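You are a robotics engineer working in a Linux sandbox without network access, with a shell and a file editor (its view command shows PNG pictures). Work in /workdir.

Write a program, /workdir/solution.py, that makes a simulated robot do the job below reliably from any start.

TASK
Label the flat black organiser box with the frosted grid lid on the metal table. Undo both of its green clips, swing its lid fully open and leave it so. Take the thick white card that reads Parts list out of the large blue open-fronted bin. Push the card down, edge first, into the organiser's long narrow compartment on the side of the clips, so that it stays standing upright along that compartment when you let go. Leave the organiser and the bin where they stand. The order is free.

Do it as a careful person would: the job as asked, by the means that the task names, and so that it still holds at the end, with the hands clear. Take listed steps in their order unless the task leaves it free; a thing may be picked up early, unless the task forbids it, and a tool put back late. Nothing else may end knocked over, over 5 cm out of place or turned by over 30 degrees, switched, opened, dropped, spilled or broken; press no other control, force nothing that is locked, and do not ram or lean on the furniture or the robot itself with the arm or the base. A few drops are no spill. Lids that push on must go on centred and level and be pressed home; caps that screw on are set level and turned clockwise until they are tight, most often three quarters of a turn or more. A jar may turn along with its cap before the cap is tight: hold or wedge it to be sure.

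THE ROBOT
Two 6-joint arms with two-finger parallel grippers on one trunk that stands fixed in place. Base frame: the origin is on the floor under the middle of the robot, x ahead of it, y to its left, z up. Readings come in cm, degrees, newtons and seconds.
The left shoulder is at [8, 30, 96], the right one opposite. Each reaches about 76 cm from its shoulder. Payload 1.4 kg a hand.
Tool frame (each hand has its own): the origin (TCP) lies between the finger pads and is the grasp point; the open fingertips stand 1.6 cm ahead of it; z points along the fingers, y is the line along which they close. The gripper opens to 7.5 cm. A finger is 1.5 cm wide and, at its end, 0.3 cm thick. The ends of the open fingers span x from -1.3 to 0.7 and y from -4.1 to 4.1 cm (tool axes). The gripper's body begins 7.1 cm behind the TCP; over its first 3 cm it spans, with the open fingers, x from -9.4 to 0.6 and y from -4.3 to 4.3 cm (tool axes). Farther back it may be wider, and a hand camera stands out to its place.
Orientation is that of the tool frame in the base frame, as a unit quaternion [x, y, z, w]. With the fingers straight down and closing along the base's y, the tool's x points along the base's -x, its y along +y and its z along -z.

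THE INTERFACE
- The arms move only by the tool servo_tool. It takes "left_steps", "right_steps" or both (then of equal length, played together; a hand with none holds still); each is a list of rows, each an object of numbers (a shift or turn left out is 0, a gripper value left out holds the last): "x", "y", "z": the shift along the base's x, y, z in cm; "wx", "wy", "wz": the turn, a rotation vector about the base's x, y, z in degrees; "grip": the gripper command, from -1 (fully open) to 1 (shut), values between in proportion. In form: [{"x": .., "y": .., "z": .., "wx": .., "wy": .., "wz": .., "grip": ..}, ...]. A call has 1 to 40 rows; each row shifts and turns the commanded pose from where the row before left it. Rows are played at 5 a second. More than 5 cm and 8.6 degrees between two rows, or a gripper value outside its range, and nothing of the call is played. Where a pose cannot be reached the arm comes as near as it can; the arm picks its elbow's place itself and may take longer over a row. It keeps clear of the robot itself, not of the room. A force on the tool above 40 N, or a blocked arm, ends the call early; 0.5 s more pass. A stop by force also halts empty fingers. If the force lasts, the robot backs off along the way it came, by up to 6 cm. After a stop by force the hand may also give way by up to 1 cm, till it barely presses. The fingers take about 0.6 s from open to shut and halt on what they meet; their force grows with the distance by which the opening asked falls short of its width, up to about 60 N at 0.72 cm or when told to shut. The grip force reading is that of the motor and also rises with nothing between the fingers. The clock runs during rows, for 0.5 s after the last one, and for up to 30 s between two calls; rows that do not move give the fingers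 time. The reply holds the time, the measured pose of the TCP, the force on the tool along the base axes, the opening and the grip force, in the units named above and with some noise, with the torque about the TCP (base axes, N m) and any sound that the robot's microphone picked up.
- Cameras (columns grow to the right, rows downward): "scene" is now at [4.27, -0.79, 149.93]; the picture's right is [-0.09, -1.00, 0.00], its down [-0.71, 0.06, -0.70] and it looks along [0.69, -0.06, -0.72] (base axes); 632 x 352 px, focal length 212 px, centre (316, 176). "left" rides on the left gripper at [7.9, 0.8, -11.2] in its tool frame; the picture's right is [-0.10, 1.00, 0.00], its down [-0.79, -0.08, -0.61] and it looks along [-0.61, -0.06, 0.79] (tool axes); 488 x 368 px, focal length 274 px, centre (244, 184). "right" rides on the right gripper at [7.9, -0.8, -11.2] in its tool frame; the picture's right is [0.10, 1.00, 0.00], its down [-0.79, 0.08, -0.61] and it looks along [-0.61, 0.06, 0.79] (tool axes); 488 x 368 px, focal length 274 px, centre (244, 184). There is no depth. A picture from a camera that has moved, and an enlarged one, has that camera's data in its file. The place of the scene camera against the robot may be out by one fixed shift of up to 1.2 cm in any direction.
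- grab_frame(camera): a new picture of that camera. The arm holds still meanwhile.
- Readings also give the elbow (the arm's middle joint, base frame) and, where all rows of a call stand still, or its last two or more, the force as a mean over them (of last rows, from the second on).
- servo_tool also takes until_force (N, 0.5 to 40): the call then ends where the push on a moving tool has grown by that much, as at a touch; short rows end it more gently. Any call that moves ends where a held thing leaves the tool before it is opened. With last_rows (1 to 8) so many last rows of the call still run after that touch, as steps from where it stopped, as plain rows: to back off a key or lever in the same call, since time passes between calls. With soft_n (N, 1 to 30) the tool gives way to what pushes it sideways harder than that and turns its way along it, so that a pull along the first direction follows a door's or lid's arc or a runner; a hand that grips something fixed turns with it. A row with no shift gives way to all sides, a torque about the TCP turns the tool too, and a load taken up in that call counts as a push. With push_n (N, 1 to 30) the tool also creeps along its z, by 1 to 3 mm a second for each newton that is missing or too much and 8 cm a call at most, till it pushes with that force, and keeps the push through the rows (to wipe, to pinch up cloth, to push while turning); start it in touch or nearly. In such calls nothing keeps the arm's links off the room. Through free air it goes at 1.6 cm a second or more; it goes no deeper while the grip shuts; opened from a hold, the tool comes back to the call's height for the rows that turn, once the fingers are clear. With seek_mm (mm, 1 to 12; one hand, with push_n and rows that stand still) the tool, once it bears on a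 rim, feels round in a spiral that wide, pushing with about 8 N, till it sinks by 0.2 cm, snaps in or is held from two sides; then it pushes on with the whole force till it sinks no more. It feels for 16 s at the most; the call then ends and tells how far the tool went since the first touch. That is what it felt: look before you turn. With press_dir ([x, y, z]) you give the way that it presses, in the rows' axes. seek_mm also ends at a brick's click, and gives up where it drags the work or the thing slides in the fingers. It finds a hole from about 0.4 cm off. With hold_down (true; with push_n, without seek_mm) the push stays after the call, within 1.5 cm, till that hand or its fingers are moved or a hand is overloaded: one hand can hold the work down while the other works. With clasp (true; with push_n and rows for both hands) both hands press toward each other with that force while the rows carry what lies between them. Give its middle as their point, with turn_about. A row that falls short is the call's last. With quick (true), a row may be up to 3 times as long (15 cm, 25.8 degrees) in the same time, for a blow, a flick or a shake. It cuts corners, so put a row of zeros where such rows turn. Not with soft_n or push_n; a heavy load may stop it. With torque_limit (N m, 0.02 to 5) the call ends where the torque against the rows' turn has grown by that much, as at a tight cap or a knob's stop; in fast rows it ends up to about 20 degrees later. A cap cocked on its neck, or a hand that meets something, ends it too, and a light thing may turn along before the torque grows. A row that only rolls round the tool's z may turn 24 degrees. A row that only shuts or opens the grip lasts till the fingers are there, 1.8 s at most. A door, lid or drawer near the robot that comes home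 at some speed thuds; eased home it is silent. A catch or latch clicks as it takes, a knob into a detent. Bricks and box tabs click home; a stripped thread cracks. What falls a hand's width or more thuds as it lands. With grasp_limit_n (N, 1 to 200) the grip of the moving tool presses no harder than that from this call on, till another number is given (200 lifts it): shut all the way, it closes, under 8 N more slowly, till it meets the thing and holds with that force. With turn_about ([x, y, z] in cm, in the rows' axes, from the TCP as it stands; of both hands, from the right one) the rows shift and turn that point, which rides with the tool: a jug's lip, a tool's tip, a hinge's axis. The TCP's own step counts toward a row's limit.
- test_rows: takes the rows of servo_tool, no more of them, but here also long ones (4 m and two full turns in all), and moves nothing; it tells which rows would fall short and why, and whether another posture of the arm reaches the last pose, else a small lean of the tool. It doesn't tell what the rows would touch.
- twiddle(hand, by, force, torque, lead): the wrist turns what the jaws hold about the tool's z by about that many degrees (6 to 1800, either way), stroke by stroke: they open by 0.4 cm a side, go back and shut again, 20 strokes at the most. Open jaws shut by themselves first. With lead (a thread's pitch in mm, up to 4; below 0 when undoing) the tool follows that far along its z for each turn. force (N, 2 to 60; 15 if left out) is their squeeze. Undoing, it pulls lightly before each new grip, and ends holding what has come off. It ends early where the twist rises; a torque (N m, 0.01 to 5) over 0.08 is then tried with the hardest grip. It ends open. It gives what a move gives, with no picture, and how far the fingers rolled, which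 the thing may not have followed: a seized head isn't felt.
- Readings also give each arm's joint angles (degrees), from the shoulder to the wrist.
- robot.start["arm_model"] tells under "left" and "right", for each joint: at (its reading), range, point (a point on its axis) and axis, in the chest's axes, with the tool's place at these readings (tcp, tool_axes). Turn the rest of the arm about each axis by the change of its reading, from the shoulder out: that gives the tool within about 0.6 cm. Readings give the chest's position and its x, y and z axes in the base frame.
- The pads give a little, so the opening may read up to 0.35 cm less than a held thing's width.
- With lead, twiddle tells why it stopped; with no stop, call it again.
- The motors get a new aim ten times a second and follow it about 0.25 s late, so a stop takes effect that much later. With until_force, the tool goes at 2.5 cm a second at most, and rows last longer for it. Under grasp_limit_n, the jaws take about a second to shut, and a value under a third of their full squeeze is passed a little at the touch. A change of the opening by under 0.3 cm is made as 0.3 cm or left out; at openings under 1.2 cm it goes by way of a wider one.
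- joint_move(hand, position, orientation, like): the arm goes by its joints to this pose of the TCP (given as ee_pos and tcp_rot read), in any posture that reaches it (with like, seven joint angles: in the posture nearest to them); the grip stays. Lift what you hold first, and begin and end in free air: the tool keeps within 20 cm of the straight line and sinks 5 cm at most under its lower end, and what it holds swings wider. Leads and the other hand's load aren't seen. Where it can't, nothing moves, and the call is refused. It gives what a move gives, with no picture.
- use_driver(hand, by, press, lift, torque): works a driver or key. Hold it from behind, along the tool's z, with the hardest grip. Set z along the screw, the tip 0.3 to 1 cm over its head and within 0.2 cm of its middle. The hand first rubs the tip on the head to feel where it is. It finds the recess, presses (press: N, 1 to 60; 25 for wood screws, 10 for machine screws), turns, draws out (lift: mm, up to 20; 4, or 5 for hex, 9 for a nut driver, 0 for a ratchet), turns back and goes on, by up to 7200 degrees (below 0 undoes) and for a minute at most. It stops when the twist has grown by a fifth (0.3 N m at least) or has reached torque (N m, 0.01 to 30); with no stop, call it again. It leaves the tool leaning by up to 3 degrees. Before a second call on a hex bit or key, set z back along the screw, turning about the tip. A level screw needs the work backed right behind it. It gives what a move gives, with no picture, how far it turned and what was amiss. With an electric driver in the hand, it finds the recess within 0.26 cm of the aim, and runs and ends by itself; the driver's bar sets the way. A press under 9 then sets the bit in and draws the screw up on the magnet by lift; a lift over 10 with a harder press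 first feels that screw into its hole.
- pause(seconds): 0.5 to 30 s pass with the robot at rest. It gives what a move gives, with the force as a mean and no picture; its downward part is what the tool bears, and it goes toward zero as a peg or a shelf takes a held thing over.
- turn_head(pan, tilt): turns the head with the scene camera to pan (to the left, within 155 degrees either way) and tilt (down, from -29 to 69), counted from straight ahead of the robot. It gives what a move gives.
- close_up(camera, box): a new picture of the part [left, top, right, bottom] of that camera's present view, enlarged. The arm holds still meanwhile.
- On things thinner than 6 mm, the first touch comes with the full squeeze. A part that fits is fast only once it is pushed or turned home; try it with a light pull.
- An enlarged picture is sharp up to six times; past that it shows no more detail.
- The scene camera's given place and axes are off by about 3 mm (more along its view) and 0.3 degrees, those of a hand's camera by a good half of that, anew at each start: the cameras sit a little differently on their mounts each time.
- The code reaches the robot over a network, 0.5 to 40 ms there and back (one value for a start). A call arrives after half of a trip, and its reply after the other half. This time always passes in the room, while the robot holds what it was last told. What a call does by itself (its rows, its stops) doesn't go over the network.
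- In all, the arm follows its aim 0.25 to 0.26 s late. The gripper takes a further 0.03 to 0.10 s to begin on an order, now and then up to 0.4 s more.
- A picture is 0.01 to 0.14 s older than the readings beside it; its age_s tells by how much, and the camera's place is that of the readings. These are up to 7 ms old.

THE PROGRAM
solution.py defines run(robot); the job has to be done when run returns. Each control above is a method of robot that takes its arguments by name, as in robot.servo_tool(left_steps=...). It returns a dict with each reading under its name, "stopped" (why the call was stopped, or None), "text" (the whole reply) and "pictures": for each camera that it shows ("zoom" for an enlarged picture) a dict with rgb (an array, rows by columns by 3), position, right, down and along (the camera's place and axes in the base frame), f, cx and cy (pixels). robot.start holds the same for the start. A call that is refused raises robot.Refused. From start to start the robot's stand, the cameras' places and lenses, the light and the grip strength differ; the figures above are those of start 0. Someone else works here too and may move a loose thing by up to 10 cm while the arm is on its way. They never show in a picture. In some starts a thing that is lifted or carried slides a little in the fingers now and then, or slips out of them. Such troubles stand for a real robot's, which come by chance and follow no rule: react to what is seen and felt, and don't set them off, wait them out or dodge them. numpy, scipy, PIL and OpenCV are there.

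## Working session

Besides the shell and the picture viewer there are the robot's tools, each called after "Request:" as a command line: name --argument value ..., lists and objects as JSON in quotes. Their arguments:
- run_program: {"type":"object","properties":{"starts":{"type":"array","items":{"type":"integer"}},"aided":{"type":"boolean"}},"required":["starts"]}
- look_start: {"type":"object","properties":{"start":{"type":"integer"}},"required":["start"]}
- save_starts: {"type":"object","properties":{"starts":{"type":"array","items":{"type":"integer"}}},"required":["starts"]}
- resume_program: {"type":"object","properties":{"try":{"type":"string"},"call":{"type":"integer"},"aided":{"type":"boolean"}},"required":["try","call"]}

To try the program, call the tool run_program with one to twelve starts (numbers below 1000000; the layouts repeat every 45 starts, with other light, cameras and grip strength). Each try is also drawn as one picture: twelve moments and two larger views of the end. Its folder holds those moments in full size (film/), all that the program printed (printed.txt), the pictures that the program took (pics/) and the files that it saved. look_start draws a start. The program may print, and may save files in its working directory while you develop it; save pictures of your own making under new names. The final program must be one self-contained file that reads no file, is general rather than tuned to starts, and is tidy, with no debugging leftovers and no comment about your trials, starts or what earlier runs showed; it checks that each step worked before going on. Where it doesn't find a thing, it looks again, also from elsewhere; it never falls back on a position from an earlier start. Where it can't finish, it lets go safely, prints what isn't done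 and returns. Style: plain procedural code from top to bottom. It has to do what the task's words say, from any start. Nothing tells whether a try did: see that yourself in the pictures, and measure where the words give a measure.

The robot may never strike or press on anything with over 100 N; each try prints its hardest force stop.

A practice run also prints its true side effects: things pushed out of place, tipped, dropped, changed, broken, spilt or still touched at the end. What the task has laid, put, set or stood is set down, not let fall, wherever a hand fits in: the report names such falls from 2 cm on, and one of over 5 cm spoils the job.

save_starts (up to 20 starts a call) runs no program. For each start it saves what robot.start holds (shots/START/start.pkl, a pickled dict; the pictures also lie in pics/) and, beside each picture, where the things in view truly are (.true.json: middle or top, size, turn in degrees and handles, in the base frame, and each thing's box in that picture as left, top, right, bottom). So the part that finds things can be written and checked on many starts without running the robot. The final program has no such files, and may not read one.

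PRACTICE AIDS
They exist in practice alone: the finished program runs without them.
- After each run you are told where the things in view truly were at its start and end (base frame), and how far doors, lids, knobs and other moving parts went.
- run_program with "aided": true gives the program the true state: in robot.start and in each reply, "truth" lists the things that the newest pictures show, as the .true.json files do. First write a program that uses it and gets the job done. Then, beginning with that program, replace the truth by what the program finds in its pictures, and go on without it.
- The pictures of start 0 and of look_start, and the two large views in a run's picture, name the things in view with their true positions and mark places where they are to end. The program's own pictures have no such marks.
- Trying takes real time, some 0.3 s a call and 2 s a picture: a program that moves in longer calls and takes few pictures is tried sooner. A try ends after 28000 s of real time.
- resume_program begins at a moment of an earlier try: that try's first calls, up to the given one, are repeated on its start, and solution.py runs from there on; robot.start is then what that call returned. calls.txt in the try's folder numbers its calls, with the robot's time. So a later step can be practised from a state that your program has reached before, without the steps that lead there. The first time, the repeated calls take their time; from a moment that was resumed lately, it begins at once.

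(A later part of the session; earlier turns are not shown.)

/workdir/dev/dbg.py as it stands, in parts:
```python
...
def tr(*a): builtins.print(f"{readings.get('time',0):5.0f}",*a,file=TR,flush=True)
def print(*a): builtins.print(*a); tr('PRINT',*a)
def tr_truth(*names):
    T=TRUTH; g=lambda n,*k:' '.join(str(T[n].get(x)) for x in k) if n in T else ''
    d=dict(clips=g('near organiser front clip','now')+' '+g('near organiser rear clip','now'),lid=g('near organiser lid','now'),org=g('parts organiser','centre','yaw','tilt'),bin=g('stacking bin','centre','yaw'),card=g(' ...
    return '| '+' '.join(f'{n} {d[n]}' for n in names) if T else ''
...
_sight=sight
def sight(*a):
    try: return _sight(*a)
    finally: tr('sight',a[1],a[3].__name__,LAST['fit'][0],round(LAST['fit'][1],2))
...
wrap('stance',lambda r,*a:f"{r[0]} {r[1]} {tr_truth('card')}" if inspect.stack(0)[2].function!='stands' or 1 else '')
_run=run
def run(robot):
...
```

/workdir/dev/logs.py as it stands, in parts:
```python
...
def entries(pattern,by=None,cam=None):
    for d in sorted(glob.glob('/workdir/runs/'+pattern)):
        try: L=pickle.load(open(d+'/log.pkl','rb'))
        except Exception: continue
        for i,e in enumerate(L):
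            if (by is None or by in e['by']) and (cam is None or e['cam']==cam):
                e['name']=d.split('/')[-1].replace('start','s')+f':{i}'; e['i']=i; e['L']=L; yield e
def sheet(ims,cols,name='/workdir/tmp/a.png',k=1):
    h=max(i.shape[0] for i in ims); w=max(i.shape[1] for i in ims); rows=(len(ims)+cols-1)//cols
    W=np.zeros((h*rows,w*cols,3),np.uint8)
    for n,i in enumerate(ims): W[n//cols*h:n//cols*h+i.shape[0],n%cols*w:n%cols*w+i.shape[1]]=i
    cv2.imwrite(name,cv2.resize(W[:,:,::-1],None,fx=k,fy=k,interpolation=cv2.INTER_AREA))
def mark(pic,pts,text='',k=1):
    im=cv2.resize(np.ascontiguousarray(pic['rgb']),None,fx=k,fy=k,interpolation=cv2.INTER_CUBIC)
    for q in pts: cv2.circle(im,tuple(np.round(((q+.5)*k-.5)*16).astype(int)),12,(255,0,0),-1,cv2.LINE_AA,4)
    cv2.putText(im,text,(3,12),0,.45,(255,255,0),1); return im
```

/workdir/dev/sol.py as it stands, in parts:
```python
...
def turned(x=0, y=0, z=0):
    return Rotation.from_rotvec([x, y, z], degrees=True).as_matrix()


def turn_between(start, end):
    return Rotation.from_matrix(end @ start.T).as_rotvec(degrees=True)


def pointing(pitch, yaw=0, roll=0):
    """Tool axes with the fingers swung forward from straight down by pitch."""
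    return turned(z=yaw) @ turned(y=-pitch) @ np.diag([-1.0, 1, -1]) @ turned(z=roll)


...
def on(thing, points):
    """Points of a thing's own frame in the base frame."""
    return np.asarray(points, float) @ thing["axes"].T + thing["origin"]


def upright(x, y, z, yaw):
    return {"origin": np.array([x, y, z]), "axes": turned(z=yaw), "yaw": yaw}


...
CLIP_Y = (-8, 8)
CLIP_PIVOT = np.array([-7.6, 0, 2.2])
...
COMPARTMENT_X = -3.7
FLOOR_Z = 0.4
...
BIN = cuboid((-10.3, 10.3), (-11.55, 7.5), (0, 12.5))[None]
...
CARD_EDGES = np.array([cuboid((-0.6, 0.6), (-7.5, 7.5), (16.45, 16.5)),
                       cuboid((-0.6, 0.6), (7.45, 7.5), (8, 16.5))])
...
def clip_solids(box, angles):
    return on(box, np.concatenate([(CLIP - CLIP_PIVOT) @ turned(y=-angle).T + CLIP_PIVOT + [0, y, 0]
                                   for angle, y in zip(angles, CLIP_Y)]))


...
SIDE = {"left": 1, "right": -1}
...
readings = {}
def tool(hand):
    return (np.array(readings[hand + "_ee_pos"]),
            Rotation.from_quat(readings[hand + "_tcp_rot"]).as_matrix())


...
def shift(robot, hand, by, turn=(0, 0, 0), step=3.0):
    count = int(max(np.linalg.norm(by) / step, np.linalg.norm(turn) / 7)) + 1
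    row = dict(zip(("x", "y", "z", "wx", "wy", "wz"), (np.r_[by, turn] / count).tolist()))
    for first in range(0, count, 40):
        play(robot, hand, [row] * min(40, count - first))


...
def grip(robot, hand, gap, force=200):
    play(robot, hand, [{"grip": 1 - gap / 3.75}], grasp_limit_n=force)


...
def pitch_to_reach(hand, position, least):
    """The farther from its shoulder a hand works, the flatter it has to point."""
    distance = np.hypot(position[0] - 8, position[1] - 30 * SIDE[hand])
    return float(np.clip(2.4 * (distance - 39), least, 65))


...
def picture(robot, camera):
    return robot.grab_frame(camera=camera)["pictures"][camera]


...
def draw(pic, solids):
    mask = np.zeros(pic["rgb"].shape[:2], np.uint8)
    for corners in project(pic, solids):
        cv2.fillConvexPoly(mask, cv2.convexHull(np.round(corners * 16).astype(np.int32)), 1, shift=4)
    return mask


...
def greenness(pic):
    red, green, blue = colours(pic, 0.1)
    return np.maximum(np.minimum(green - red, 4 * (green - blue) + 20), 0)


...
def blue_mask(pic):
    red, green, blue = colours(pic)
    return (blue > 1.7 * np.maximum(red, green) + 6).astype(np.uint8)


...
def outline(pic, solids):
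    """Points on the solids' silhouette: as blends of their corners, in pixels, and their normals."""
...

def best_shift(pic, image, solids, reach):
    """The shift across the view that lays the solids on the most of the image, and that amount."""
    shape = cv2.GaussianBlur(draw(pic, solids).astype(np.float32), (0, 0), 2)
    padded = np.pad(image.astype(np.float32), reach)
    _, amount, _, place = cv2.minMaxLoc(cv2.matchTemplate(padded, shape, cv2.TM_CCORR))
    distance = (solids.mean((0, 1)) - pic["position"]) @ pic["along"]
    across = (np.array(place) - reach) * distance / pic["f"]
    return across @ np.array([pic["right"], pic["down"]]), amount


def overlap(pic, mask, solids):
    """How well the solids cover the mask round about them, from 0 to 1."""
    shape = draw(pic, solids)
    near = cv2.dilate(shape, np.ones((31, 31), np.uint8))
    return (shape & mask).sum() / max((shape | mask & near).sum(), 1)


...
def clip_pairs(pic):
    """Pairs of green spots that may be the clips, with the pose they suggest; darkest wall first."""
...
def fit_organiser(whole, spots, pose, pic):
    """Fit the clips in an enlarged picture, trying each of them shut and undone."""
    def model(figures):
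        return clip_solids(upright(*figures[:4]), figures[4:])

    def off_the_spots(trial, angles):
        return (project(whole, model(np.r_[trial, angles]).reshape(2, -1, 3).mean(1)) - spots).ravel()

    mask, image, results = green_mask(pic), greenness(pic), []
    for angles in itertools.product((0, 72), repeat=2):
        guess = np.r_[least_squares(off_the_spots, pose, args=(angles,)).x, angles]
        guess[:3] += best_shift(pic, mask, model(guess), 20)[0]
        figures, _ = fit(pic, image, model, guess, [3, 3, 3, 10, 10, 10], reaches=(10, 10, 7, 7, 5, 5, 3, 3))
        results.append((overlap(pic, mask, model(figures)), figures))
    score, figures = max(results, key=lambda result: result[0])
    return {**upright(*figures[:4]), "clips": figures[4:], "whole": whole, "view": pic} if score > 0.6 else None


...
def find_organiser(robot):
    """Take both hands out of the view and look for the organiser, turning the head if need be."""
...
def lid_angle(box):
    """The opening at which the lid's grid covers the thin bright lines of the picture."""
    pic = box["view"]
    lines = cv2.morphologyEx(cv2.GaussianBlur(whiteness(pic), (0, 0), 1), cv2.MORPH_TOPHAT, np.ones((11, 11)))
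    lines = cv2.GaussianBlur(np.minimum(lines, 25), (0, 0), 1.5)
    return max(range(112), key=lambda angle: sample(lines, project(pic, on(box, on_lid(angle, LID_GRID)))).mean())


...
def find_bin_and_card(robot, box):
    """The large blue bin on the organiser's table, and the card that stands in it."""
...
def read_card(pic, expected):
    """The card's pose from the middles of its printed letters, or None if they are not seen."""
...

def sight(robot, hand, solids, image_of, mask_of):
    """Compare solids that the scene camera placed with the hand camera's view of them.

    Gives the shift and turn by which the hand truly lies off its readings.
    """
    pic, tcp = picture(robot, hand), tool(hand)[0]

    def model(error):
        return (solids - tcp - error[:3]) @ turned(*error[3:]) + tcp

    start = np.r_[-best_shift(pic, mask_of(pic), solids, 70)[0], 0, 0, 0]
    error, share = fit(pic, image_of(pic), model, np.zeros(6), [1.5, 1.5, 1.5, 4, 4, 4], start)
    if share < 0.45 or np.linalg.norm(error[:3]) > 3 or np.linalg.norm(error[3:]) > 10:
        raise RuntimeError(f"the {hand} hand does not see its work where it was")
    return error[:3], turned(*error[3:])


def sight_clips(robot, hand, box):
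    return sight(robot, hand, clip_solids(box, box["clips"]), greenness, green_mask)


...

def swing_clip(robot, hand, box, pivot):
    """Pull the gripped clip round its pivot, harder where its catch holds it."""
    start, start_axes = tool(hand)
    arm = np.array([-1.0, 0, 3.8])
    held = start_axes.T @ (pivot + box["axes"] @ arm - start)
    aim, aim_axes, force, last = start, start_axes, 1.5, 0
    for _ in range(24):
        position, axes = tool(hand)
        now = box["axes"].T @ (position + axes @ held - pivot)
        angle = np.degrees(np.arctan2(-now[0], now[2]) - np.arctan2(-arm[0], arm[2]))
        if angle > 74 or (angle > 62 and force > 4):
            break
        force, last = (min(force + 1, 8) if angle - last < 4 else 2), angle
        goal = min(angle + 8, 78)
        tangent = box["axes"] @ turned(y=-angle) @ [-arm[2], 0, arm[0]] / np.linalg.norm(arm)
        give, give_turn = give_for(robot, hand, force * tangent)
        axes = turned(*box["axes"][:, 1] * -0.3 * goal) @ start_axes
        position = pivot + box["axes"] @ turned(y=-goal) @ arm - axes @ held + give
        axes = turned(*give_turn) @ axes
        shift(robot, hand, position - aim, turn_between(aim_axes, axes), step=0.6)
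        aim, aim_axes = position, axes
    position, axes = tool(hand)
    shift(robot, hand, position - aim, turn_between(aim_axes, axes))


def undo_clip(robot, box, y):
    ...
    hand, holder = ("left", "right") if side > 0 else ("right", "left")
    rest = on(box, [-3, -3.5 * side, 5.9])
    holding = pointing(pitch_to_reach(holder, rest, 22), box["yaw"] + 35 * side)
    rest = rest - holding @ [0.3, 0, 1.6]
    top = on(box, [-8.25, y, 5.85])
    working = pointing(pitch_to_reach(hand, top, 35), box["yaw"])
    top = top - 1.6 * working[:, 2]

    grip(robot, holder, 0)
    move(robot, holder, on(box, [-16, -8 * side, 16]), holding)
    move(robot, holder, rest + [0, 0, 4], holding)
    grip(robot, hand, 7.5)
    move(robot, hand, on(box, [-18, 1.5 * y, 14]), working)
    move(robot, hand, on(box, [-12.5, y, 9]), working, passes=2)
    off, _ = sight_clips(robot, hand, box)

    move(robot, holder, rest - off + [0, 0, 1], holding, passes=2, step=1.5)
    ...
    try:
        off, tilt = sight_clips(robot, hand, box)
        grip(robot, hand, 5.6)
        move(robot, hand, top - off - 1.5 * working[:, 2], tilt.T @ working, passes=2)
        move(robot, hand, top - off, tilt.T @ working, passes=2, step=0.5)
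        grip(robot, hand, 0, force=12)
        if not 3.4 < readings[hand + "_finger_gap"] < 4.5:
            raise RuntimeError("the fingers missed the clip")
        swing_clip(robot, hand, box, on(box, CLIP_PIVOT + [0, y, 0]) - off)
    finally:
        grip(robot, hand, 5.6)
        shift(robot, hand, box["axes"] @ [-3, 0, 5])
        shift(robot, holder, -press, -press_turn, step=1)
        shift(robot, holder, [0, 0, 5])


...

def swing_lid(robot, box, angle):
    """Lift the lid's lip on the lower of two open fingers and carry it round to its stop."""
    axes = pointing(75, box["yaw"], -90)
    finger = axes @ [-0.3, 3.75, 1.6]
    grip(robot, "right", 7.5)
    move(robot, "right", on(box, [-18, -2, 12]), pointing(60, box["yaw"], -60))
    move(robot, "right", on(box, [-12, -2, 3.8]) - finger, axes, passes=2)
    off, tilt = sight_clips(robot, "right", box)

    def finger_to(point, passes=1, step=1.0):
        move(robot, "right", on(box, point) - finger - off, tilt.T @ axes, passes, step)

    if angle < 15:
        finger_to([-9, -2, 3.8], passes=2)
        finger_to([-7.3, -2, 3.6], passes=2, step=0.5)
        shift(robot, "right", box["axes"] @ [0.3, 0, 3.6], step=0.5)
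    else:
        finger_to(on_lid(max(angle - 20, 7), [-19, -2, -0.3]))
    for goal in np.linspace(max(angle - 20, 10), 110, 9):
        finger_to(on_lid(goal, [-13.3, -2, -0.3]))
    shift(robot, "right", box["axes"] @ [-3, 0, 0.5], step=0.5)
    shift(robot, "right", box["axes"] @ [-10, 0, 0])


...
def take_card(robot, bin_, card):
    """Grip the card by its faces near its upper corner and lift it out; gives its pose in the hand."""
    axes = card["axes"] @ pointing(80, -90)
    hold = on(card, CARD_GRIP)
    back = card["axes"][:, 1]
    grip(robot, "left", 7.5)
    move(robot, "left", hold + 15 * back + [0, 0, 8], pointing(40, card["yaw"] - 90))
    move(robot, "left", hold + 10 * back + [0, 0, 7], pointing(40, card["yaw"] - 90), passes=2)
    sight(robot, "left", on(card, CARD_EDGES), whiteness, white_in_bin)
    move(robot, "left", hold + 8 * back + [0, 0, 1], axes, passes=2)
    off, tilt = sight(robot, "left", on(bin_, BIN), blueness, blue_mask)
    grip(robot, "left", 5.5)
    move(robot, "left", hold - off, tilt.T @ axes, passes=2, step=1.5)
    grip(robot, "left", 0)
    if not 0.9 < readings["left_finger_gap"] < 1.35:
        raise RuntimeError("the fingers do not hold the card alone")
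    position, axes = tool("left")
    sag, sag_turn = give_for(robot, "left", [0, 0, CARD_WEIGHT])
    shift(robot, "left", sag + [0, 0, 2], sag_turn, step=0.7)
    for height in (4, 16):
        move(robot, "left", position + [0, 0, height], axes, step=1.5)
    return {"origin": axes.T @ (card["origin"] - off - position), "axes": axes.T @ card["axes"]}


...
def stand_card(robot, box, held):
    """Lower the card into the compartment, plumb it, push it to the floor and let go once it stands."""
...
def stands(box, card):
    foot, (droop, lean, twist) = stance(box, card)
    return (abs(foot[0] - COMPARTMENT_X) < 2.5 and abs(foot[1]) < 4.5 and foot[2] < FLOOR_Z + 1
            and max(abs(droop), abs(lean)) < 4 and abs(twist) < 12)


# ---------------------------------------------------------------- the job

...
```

View /workdir/tmp/a.png

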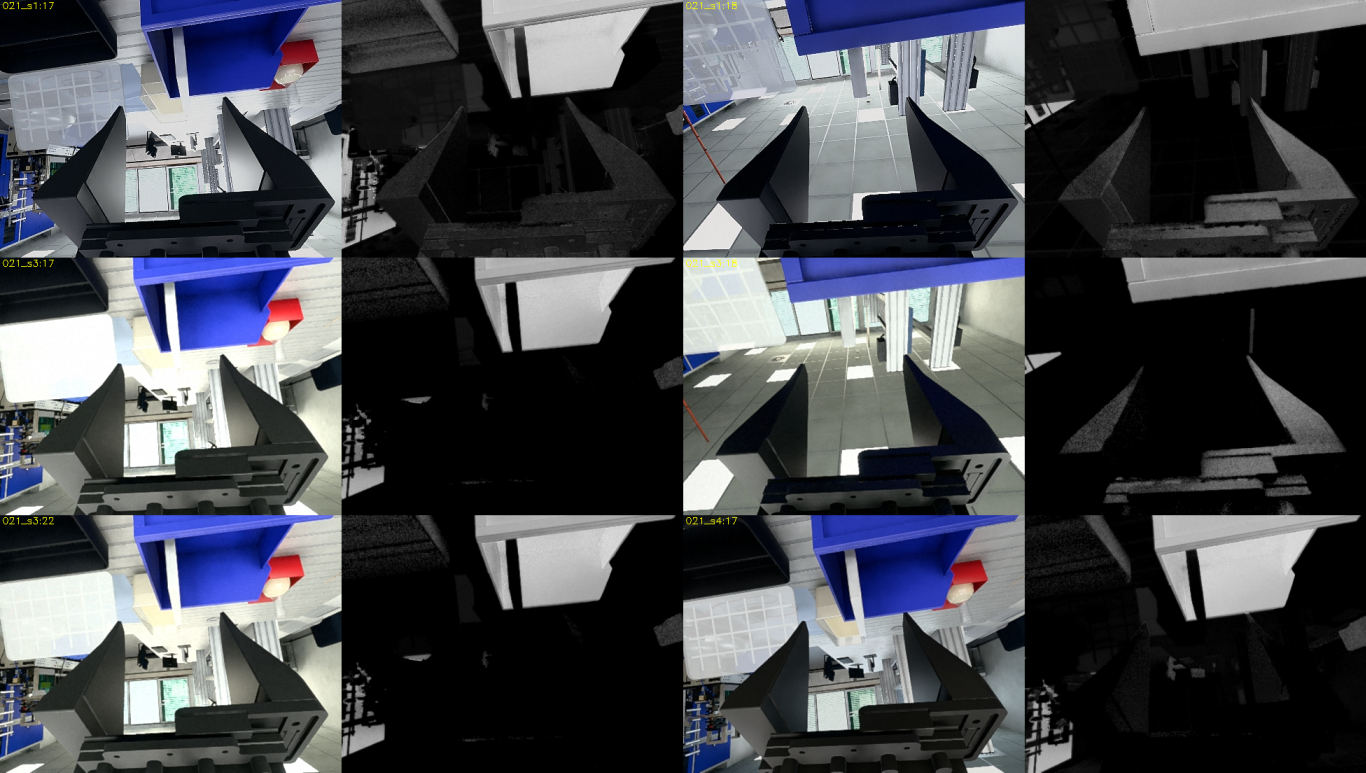

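```bash
cd /workdir; grep -v '^ *[0-9]*    \.' runs/021_start1/trace.txt | cut -c1-200; grep -v '^ *[0-9]*    \.' runs/021_start4/trace.txt | cut -c1-200
cat > dev/t4.py <<'E'
import sys; sys.path.insert(0,'/workdir/dev'); from logs import *
exec(open('/workdir/dev/sol.py').read())
np.set_printoptions(precision=2,suppress=True,linewidth=170)
ims=[]
for s in (1,3,4):
    E=list(entries(f'021_start{s}'))
    e=E[18]; p=e['pic']; readings.update(e['r'])
    t=e['truth']['stacking bin']['centre']
    b=upright(t[0],t[1],85,0)
    if s==3: b=upright(60.27,22.34,86.12,0.5)
    so=on(b,BIN)
    sh=best_shift(p,blue_mask(p),so,70); print(sh)
    ims.append(mark(p,outline(p,so)[1],e['name']))
    ims.append(mark(p,outline(p,so+sh[0])[1],e['name']))
sheet(ims,2)
E
python dev/t4.py
```

```text
    5 find_organiser [ 53.82 -15.47  85.46] 0.1 [-0.58 -0.74] | org [54.0, -15.0, 87.5] 0.0 0 clips 0.0 0.0 lid -0.0
   16 sight right greenness [-0.03 -1.   -0.06  2.13  1.51 -1.21] 0.98
   23 sight right greenness [-0.15 -0.99 -0.04  2.12  1.17 -1.44] 0.98
   52 find_organiser [ 53.75 -15.32  85.77] 0.5 [76.04 -0.24] | org [54.1, -14.9, 87.5] 0.0 0 clips 75.0 0.0 lid -0.0
   64 sight left greenness [-0.43 -1.09  0.32  0.49 -0.71 -2.66] 0.98
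   70 sight left greenness [-0.45 -1.08  0.35  0.46 -0.69 -2.68] 0.99
   96 find_organiser [ 53.8  -15.34  85.76] 0.2 [75.59 75.04] | org [54.1, -14.9, 87.5] 0.0 0 clips 75.0 75.0 lid -0.0
   96 lid_angle 0
  102 sight right greenness [ 0.04 -1.07  0.05  1.95  0.95 -0.41] 0.95
  127 find_organiser [ 53.88 -15.35  85.71] 0.4 [75.65 75.25] | org [54.2, -14.9, 87.5] 0.0 0 clips 75.0 75.0 lid 105.0
  127 lid_angle 105
  127 find_bin_and_card [55.79 16.49 85.71] -0.1 [55.63  8.48 86.11] [ 0.14 -0.   -0.15] 0.87 | bin [56.0, 17.0, 91.2] -90.0 card [56.0, 8.9, 93.6] -90.0 0 [85.4, 101.9]
  133 sight left whiteness [-0.58 -1.09 -0.01  0.76  0.94 -3.75] 0.72
  136 sight left blueness [-0.31 -0.69  1.24  1.88  0.11  0.05] 1.0
  155 stance [-3.69 -0.83  3.12] [-1.08 -1.55 -0.46] | card [49.9, -15.5, 97.0] 180.0 2 [88.7, 105.4]
  157 stance [-3.81 -0.47  1.03] [ 0.09  0.5  -0.3 ] | card [50.0, -15.3, 95.1] -180.0 1 [86.8, 103.4]
  160 stance [-4.31  0.   -0.14] [ 0.87  1.75 -0.17] | card [49.8, -14.9, 93.8] -179.0 2 [85.4, 102.2]
  164 stance [-4.25 -0.1  -0.37] [-0.29 -0.06 -0.41] | card [49.5, -14.8, 93.6] -179.0 0 [85.4, 101.9]
  173 find_organiser [ 53.9  -15.36  85.69] 0.4 [75.58 75.32] | org [54.2, -14.9, 87.5] 0.0 0 clips 75.0 75.0 lid 105.0
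  173 stance [-4.31 -0.08 -0.27] [-0.38 -0.28 -0.23] | card [49.5, -14.8, 93.6] -179.0 0 [85.4, 101.9]
  173 PRINT done
  173 END | org [54.2, -14.9, 87.5] 0.0 0 clips 75.0 75.0 lid 105.0 bin [56.0, 17.0, 91.2] -90.0 card [49.5, -14.8, 93.6] -179.0 0 [85.4, 101.9]
    5 find_organiser [ 49.02 -10.53  85.65] 0.1 [0.02 0.24] | org [49.0, -10.0, 87.5] 0.0 0 clips 0.0 0.0 lid -0.0
   16 sight right greenness [-0.09 -0.22  1.16  1.36 -2.59  1.26] 0.98
   23 sight right greenness [-0.16 -0.21  1.17  1.34 -2.72  1.25] 0.97
   52 find_organiser [ 48.94 -10.54  85.91] 0.1 [70.96  0.66] | org [49.1, -10.0, 87.5] 0.0 0 clips 70.9 0.0 lid -0.0
   62 sight left greenness [ 0.2   0.17  0.26  3.85  0.04 -1.61] 0.96
   68 sight left greenness [ 0.14  0.16  0.31  3.87  0.02 -1.52] 0.97
   96 find_organiser [ 48.88 -10.61  85.63] -0.2 [66.02 70.17] | org [49.1, -10.0, 87.5] 0.0 0 clips 71.3 75.0 lid -0.0
   96 lid_angle 2
  102 sight right greenness [-0.24 -0.06  1.73  1.45  4.05  0.37] 0.92
  126 find_organiser [ 49.03 -10.56  85.77] 0.2 [71.35 74.4 ] | org [49.1, -10.0, 87.5] 0.0 0 clips 71.5 75.0 lid 105.0
  126 lid_angle 104
  126 find_bin_and_card [51.03 21.44 85.77] 0.0 [50.62 13.15 86.17] [-0.75 -0.    0.02] 0.95 | bin [51.0, 22.0, 91.2] -90.0 card [51.0, 13.9, 93.6] -90.0 0 [85.4, 101.9]
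  132 sight left whiteness [ 0.   -0.13  0.12  2.38  0.92 -1.1 ] 0.78
  134 sight left blueness [ 0.02 -0.01 -0.14  3.54  1.08  1.12] 0.99
  153 stance [-3.75 -0.61  1.14] [ 0.16 -0.05 -0.68] | card [44.9, -10.5, 95.0] -180.0 0 [86.7, 103.3]
  156 stance [-4.16 -0.34 -0.01] [0.87 0.84 0.18] | card [44.8, -10.4, 93.8] -180.0 1 [85.4, 102.2]
  159 stance [-4.07 -0.38 -0.19] [-0.08  0.13  0.33] | card [44.7, -10.4, 93.6] -180.0 0 [85.4, 101.9]
  168 find_organiser [ 49.02 -10.55  85.79] 0.2 [72.05 74.18] | org [49.1, -10.0, 87.5] 0.0 0 clips 71.6 75.0 lid 105.0
  168 stance [-4.14 -0.42 -0.16] [-0.18  0.05 -0.21] | card [44.7, -10.4, 93.6] -180.0 0 [85.4, 101.9]
  168 PRINT done
  168 END | org [49.1, -10.0, 87.5] 0.0 0 clips 71.6 75.0 lid 105.0 bin [51.0, 22.0, 91.2] -90.0 card [44.7, -10.4, 93.6] -180.0 0 [85.4, 101.9]
(array([0., 0., 0.]), 18883.013671875)
(array([-0.  , -0.07, -0.01]), 15188.640625)
(array([-0.01, -0.66, -0.06]), 21935.89453125)
```

View /workdir/tmp/a.png

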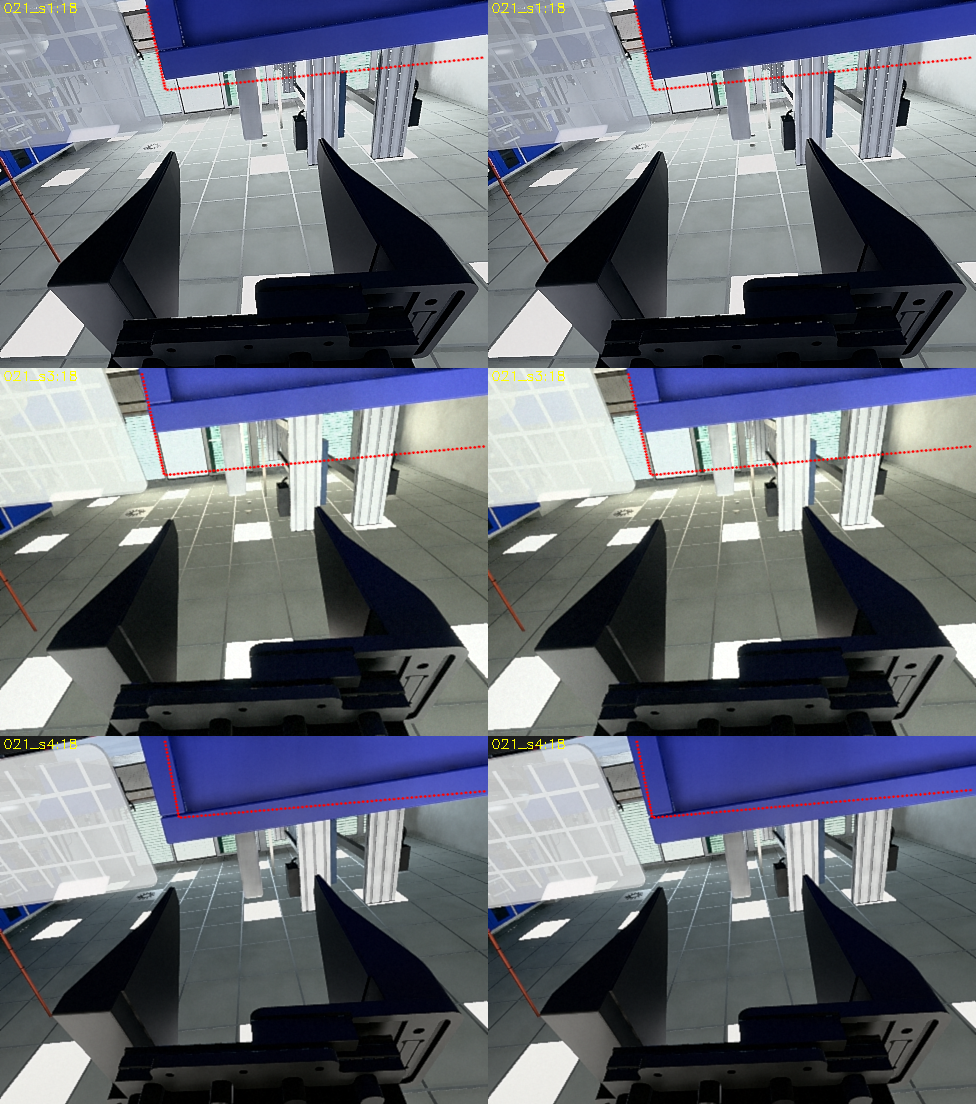

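```bash
cd /workdir; cp dev/sol.py dev/sol_021.py; python - <<'E'
s=open('dev/sol.py').read()
a=s.index('def best_shift'); b=s.index('def overlap')
s=s[:a]+'''def best_shift(pic, image, solids, reach, step):
    """The shift across the view that makes the solids stand out most from what lies round them."""
    def contrast(by):
        shape = draw(pic, solids + by)
        ring = cv2.dilate(shape, np.ones((15, 15), np.uint8)) - shape
        return cv2.mean(image, shape)[0] - cv2.mean(image, ring)[0] if ring.any() else 0

    steps = np.arange(-reach, reach + step / 2, step)
    return max(np.array(list(itertools.product(steps, steps))) @ [pic["right"], pic["down"]], key=contrast)


'''+s[b:]
s=s.replace('guess[:3] += best_shift(pic, mask, model(guess), 20)[0]','guess[:3] += best_shift(pic, image, model(guess), 1.5, 0.3)')
s=s.replace('def sight(robot, hand, solids, image_of, mask_of):','def sight(robot, hand, solids, image_of):')
s=s.replace('''    pic, tcp = picture(robot, hand), tool(hand)[0]

''','''    pic, tcp = picture(robot, hand), tool(hand)[0]
    image = image_of(pic)

''')
s=s.replace('''    start = np.r_[-best_shift(pic, mask_of(pic), solids, 70)[0], 0, 0, 0]
    error, share = fit(pic, image_of(pic), model,''','''    start = np.r_[-best_shift(pic, image, solids, 3.6, 0.4), 0, 0, 0]
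    error, share = fit(pic, image, model,''')
s=s.replace('greenness, green_mask)','greenness)').replace('whiteness, white_in_bin)','white_in_bin)').replace('blueness, blue_mask)','blueness)')
open('dev/sol.py','w').write(s)
E
cat > dev/t5.py <<'E'
import sys,time; sys.path.insert(0,'/workdir/dev'); from logs import *
exec(open('/workdir/dev/sol.py').read())
np.set_printoptions(precision=2,suppress=True,linewidth=170)
LAST={}; _fit=fit
def fit(*a,**k):
    r=_fit(*a,**k); LAST['f']=r; return r
class R:
    def close_up(s,**k): return {'pictures':{'zoom':s.pic}}
    def grab_frame(s,camera): return {'pictures':{camera:s.pic}}
r=R()
for e in entries(sys.argv[1]):
    r.pic=e['pic']; readings.update(e['r']); t=time.time()
    if e['cam']=='zoom' and 'see_organiser' in e['by']:
        whole=e['L'][e['i']-1]['pic']; b=fit_organiser(whole,*clip_pairs(whole)[0],e['pic'])
        if len(sys.argv)>2: print(e['name'],b['origin'],round(b['yaw'],1),b['clips'],lid_angle(b),round(time.time()-t,1))
    elif e['cam']=='zoom': bn,card=find_bin_and_card(r,b); n=0
    elif e['cam'] in SIDE:
        try:
            if 'take_card' in e['by']:
                sight(r,'left',*((on(card,CARD_EDGES),white_in_bin),(on(bn,BIN),blueness))[n]); w=('card','bin')[n]; n+=1
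            else: sight_clips(r,e['cam'],b); w='clips'
        except RuntimeError as x: w='FAIL'
        print(e['name'],e['cam'],w,LAST['f'][0],round(LAST['f'][1],2),round(time.time()-t,1))
E
python dev/t5.py '021_start[134]' v | cut -c1-120
```

```text
Traceback (most recent call last):
  File "/workdir/dev/t5.py", line 21, in <module>
    else: sight_clips(r,e['cam'],b); w='clips'
                                 ^
NameError: name 'b' is not defined
```

```bash
cd /workdir; python - <<'E'
import pickle
L=pickle.load(open('runs/021_start3/log.pkl','rb'))
print([(i,e['cam'],e['by'][:3]) for i,e in enumerate(L[:8])])
E
sed -i "s/    r.pic=e\['pic'\]; readings/    if e['i']<3: continue\n    r.pic=e['pic']; readings/" dev/t5.py; python dev/t5.py '021_start[134]' v | cut -c1-120
```

```text
[(0, 'scene', ['run', '<module>', '_run_code']), (1, 'right', ['run', '<module>', '_run_code']), (2, 'left', ['run', '<module>', '_run_code']), (3, 'scene', ['picture', 'see_organiser', 'find_organiser']), (4, 'zoom', ['close_up', 'see_organiser', 'find_organiser']), (5, 'right', ['picture', 'sight', 'sight']), (6, 'right', ['picture', 'sight', 'sight']), (7, 'scene', ['picture', 'see_organiser', 'find_organiser'])]
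021_s1:4 [ 53.82 -15.47  85.47] 0.1 [-0.59 -0.55] 1 0.4
021_s1:5 right clips [-0.06 -1.   -0.05  2.1   1.42 -1.24] 0.98 0.1
021_s1:6 right clips [-0.16 -0.99 -0.04  2.12  1.06 -1.43] 0.98 0.1
021_s1:8 [ 53.75 -15.32  85.77] 0.5 [76.04 -0.24] 0 0.3
021_s1:9 left clips [-0.43 -1.09  0.32  0.49 -0.7  -2.66] 0.98 0.1
021_s1:10 left clips [-0.45 -1.08  0.35  0.46 -0.7  -2.68] 0.99 0.2
021_s1:12 [ 53.82 -15.35  85.73] 0.2 [75.57 75.57] 0 0.4
021_s1:13 right clips [ 0.06 -1.07  0.01  1.92  0.85 -0.41] 0.95 0.2
021_s1:15 [ 53.88 -15.35  85.71] 0.4 [75.65 75.22] 105 0.4
021_s1:17 left card [-0.26 -1.35 -1.03  0.49  0.9  -0.72] 0.63 0.1
021_s1:18 left bin [-0.31 -0.69  1.24  1.88  0.11  0.05] 1.0 0.1
021_s1:20 [ 53.85 -15.35  85.75] 0.3 [75.52 75.33] 52 0.3
021_s1:22 [ 53.86 -15.35  85.76] 0.4 [76.08 75.42] 105 0.3
021_s1:24 [ 53.85 -15.35  85.76] 0.4 [75.73 75.85] 105 0.3
021_s1:26 [ 53.85 -15.34  85.77] 0.5 [76.28 75.72] 104 0.3
021_s1:28 [ 53.87 -15.35  85.73] 0.4 [75.58 75.92] 105 0.4
021_s1:30 [ 53.89 -15.37  85.7 ] 0.3 [75.52 75.3 ] 105 0.4
021_s3:4 [58.53 -9.62 85.88] 0.4 [-0.52 -0.64] 0 0.4
021_s3:5 right clips [-0.51 -0.16  0.23  1.39  1.92  0.03] 0.97 0.2
021_s3:6 right clips [-0.53 -0.13  0.23  1.36  1.9   0.  ] 0.96 0.2
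021_s3:8 [58.28 -9.68 86.06] -0.4 [58.41 -0.39] 1 0.4
021_s3:9 left clips [-0.36  0.04  1.23  0.32  2.09 -1.61] 0.97 0.2
021_s3:10 left clips [-0.4   0.02  1.28  0.39  2.17 -1.47] 0.95 0.2
021_s3:12 [58.34 -9.56 86.18] 0.5 [62.6  74.47] 0 0.4
021_s3:13 right clips [ 0.39  0.26 -0.19  0.47  1.68  2.15] 0.95 0.2
021_s3:15 [58.6  -9.65 86.12] 1.1 [63.07 74.76] 103 0.4
021_s3:17 left card [-0.33 -0.16  0.82  0.39  0.13 -0.52] 0.59 0.1
021_s3:18 left bin [-0.08  0.02  1.9   0.77 -0.27 -0.09] 1.0 0.1
021_s3:20 [58.61 -9.64 86.1 ] 1.1 [63.1  74.88] 103 0.3
021_s3:22 left card [-0.37 -0.15  0.85  0.39 -0.03 -0.43] 0.58 0.1
021_s3:23 left bin [-0.07  0.02  1.86  0.77 -0.25 -0.07] 1.0 0.1
021_s3:25 [58.59 -9.63 86.13] 1.2 [63.1  74.84] 103 0.3
021_s3:27 left card [-0.46 -0.17  0.84  0.33 -0.06 -0.39] 0.58 0.1
021_s3:28 left bin [-0.1   0.01  1.89  0.77 -0.35 -0.11] 0.99 0.1
021_s3:30 [58.61 -9.64 86.1 ] 1.2 [63.15 74.79] 103 0.3
021_s3:32 left card [-0.14 -0.12  0.65  0.4   0.24 -0.79] 0.56 0.1
021_s3:33 left bin [-0.06 -0.01  1.89  0.71 -0.13 -0.06] 1.0 0.1
021_s3:35 [58.61 -9.63 86.11] 1.2 [63.11 74.84] 103 0.3
021_s3:37 [58.56 -9.63 86.18] 1.2 [63.13 74.95] 102 0.3
021_s4:4 [ 49.02 -10.54  85.65] 0.1 [-0.01  0.26] 0 0.3
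021_s4:5 right clips [-0.09 -0.22  1.16  1.36 -2.58  1.26] 0.98 0.2
021_s4:6 right clips [-0.17 -0.21  1.17  1.34 -2.75  1.25] 0.96 0.1
021_s4:8 [ 48.92 -10.54  85.94] 0.1 [70.91  0.7 ] 0 0.3
021_s4:9 left clips [ 0.13 -0.03  0.26  4.66 -0.4   0.28] 0.88 0.1
021_s4:10 left clips [ 0.06  0.07  0.29  4.24 -0.57 -0.65] 0.89 0.1
021_s4:12 [ 48.88 -10.61  85.63] -0.2 [66.02 70.17] 2 0.4
021_s4:13 right clips [-0.24 -0.05  1.74  1.39  4.12  0.32] 0.91 0.1
021_s4:15 [ 49.03 -10.56  85.77] 0.2 [71.35 74.4 ] 104 0.4
021_s4:17 left card [-0.26 -0.16 -0.99  2.48  1.45 -1.06] 0.62 0.1
021_s4:18 left bin [ 0.02 -0.01 -0.14  3.53  1.08  1.12] 0.99 0.1
021_s4:20 [ 48.79 -10.59  85.61] 0.0 [64.77 66.45] 54 0.3
021_s4:22 [ 48.9  -10.44  85.84] 0.8 [71.89 69.21] 103 0.4
021_s4:24 [ 48.86 -10.44  85.76] 0.9 [70.23 67.51] 104 0.3
021_s4:26 [ 49.03 -10.63  85.7 ] -0.3 [69.67 75.14] 105 0.3
021_s4:28 [ 48.96 -10.49  85.8 ] 0.6 [71.94 71.06] 104 0.3
```

```bash
cd /workdir; sed -i 's/CARD_EDGES), white_in_bin)/CARD_EDGES), whiteness)/' dev/sol.py; sed -i 's/white_in_bin/whiteness/' dev/t5.py; python dev/t5.py '021_start[134]' | grep card | cut -c1-120
cat > dev/t4.py <<'E'
import sys; sys.path.insert(0,'/workdir/dev'); from logs import *
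exec(open('/workdir/dev/sol.py').read())
np.set_printoptions(precision=2,suppress=True,linewidth=170)
ims=[]
E=list(entries('021_start4'))
for i in (12,15,20):
    e=E[i]; p=e['pic']; whole=E[i-1]['pic']; b=fit_organiser(whole,*clip_pairs(whole)[0],p)
    px=outline(p,clip_solids(b,b['clips']))[1]; lo=(px.min(0)-15).astype(int); hi=(px.max(0)+15).astype(int)
    g=dict(p); g['rgb']=np.dstack([np.clip(greenness(p)*2,0,255).astype(np.uint8)]*3)
    for q in (p,g): ims.append(mark(q,px,e['name'],3)[lo[1]*3:hi[1]*3,lo[0]*3:hi[0]*3])
sheet(ims,2)
E
python dev/t4.py
```

```text
021_s1:17 left card [-0.76 -1.24 -2.02  0.73  1.   -2.24] 0.64 0.1
021_s3:17 left card [ 0.05 -0.03  0.24  0.52  3.04 -2.24] 0.61 0.1
021_s3:22 left card [-0.62 -0.03  0.16  0.43  0.73 -1.72] 0.64 0.1
021_s3:27 left card [-0.73 -0.21  0.24  0.38  0.9  -0.04] 0.66 0.1
021_s3:32 left card [-1.06 -0.35 -2.21  0.9  -0.67  0.69] 0.63 0.1
021_s4:17 left card [-1.76 -0.16 -0.98  2.65 -2.85 -0.95] 0.92 0.1
```

View /workdir/tmp/a.png

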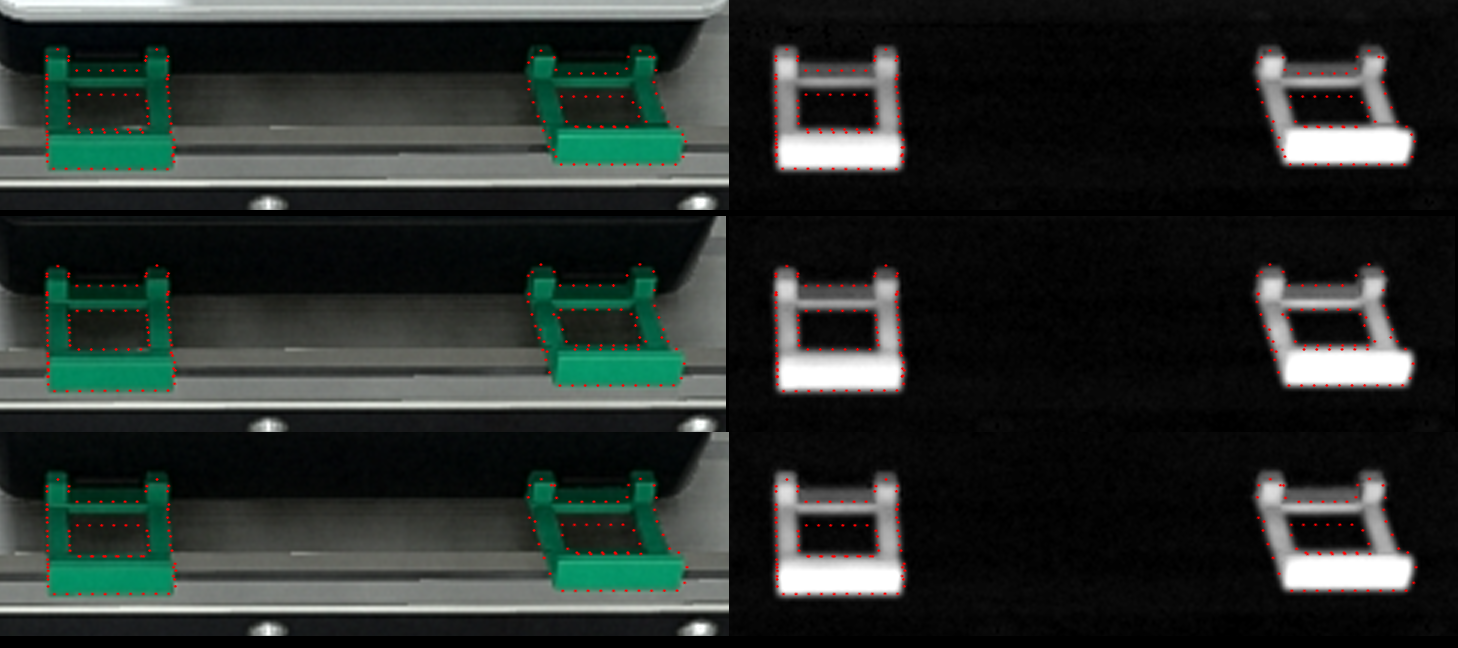

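```bash
cd /workdir; python - <<'E'
s=open('dev/sol.py').read()
s=s.replace('def sight(robot, hand, solids, image_of):','def sight(robot, hand, solids, image_of, least=0.6):')
s=s.replace('if share < 0.45 or np','if share < least or np')
s=s.replace('CARD_EDGES), whiteness)','CARD_EDGES), white_in_bin, least=0.4)')
a=s.index('def swing_clip'); b=s.index('    grip(robot, holder, 0)')
s=s[:a]+'''def swing_clip(robot, hand, box, pivot, first):
    """Pull the gripped clip from its first angle round to its stop, harder where its catch holds it."""
    start, start_axes = tool(hand)
    arm = np.array([-1.0, 0, 3.8])
    held = start_axes.T @ (pivot + box["axes"] @ turned(y=-first) @ arm - start)
    aim, aim_axes, force, last = start, start_axes, 1.5, first
    for _ in range(30):
        position, axes = tool(hand)
        now = box["axes"].T @ (position + axes @ held - pivot)
        angle = np.degrees(np.arctan2(-now[0], now[2]) - np.arctan2(-arm[0], arm[2]))
        if angle > 78 or (angle > 62 and force > 5):
            break
        force, last = (min(force + 1, 8) if angle - last < 4 else 2), angle
        goal = min(angle + 8, 82)
        tangent = box["axes"] @ turned(y=-angle) @ [-arm[2], 0, arm[0]] / np.linalg.norm(arm)
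        give, give_turn = give_for(robot, hand, force * tangent)
        axes = turned(*box["axes"][:, 1] * -0.3 * (goal - first)) @ start_axes
        position = pivot + box["axes"] @ turned(y=-goal) @ arm - axes @ held + give
        axes = turned(*give_turn) @ axes
        shift(robot, hand, position - aim, turn_between(aim_axes, axes), step=0.6)
        aim, aim_axes = position, axes
    position, axes = tool(hand)
    shift(robot, hand, position - aim, turn_between(aim_axes, axes))


def clips_undone(box):
    return min(box["clips"]) > 60


def undo_clip(robot, box):
    """One hand holds the light box down by its lid while the other takes a shut clip by its sides."""
    first, y = min(zip(box["clips"], CLIP_Y))
    side = np.sign(y)
    hand, holder = ("left", "right") if side > 0 else ("right", "left")
    rest = on(box, [-3, -3.5 * side, 5.9])
    holding = pointing(pitch_to_reach(holder, rest, 22), box["yaw"] + 35 * side)
    rest = rest - holding @ [0.3, 0, 1.6]
    pivot = on(box, CLIP_PIVOT + [0, y, 0])
    top = pivot + box["axes"] @ turned(y=-first) @ [-0.65, 0, 3.65]
    working = pointing(pitch_to_reach(hand, top, 35), box["yaw"])
    top = top - 1.6 * working[:, 2]

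'''+s[b:]
s=s.replace('swing_clip(robot, hand, box, on(box, CLIP_PIVOT + [0, y, 0]) - off)','swing_clip(robot, hand, box, pivot - off, first)')
s=s.replace('''def swing_lid(robot, box, angle):
    """Lift the lid's lip on the lower of two open fingers and carry it round to its stop."""
    axes = pointing''','''def lid_open(box):
    return lid_angle(box) > 98


def swing_lid(robot, box):
    """Lift the lid's lip on the lower of two open fingers and carry it round to its stop."""
    angle = lid_angle(box)
    axes = pointing''')
a=s.index('# ---------------------------------------------------------------- the job')
s=s[:a]+'''def card_stands(box):
    card = read_card(box["view"], {"origin": on(box, [COMPARTMENT_X, 0, FLOOR_Z]), "axes": box["axes"]})
    return card is not None and stands(box, card)


def move_card(robot, box):
    try:
        stand_card(robot, box, take_card(robot, *find_bin_and_card(robot, box)))
    except RuntimeError:
        grip(robot, "left", 7.5)
        shift(robot, "left", [0, 0, 5])
        raise


# ---------------------------------------------------------------- the job

def work_until(robot, box, done, step, tries):
    """Do a step, and look again after it, until it is seen to be done."""
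    while not done(box):
        if not tries:
            raise RuntimeError("no tries are left")
        tries -= 1
        try:
            step(robot, box)
        except (RuntimeError, robot.Refused) as trouble:
            print("Looking again:", trouble)
        box = find_organiser(robot)
    return box


def run(robot):
    readings.update(robot.start)
    to_do = ["undo the clips", "open the lid", "stand the card in the organiser"]
    try:
        box = work_until(robot, find_organiser(robot), clips_undone, undo_clip, tries=7)
        to_do.pop(0)
        box = work_until(robot, box, lid_open, swing_lid, tries=4)
        to_do.pop(0)
        work_until(robot, box, card_stands, move_card, tries=4)
        print("The clips are undone, the lid is open and the card stands in the organiser.")
    except (RuntimeError, robot.Refused) as trouble:
        print(f"Not done: {', '.join(to_do)} ({trouble}).")
'''
open('dev/sol.py','w').write(s)
d=open('dev/dbg.py').read()
d=d.replace("def sight(*a):\n    try: return _sight(*a)","def sight(*a,**k):\n    try: return _sight(*a,**k)")
d=d.replace("_run=run","""_give=give_for
def give_for(robot,hand,force):
    f=inspect.stack(0)[1]
    if f.function=='swing_clip': tr('   ,',hand,round(f.frame.f_locals['angle']),f.frame.f_locals['force'],tr_truth('clips','org'))
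    return _give(robot,hand,force)
_run=run""")
open('dev/dbg.py','w').write(d)
E
cat dev/sol.py dev/dbg.py > solution.py; python -c "import ast;ast.parse(open('/workdir/solution.py').read())"
```

```text
(no output)
```

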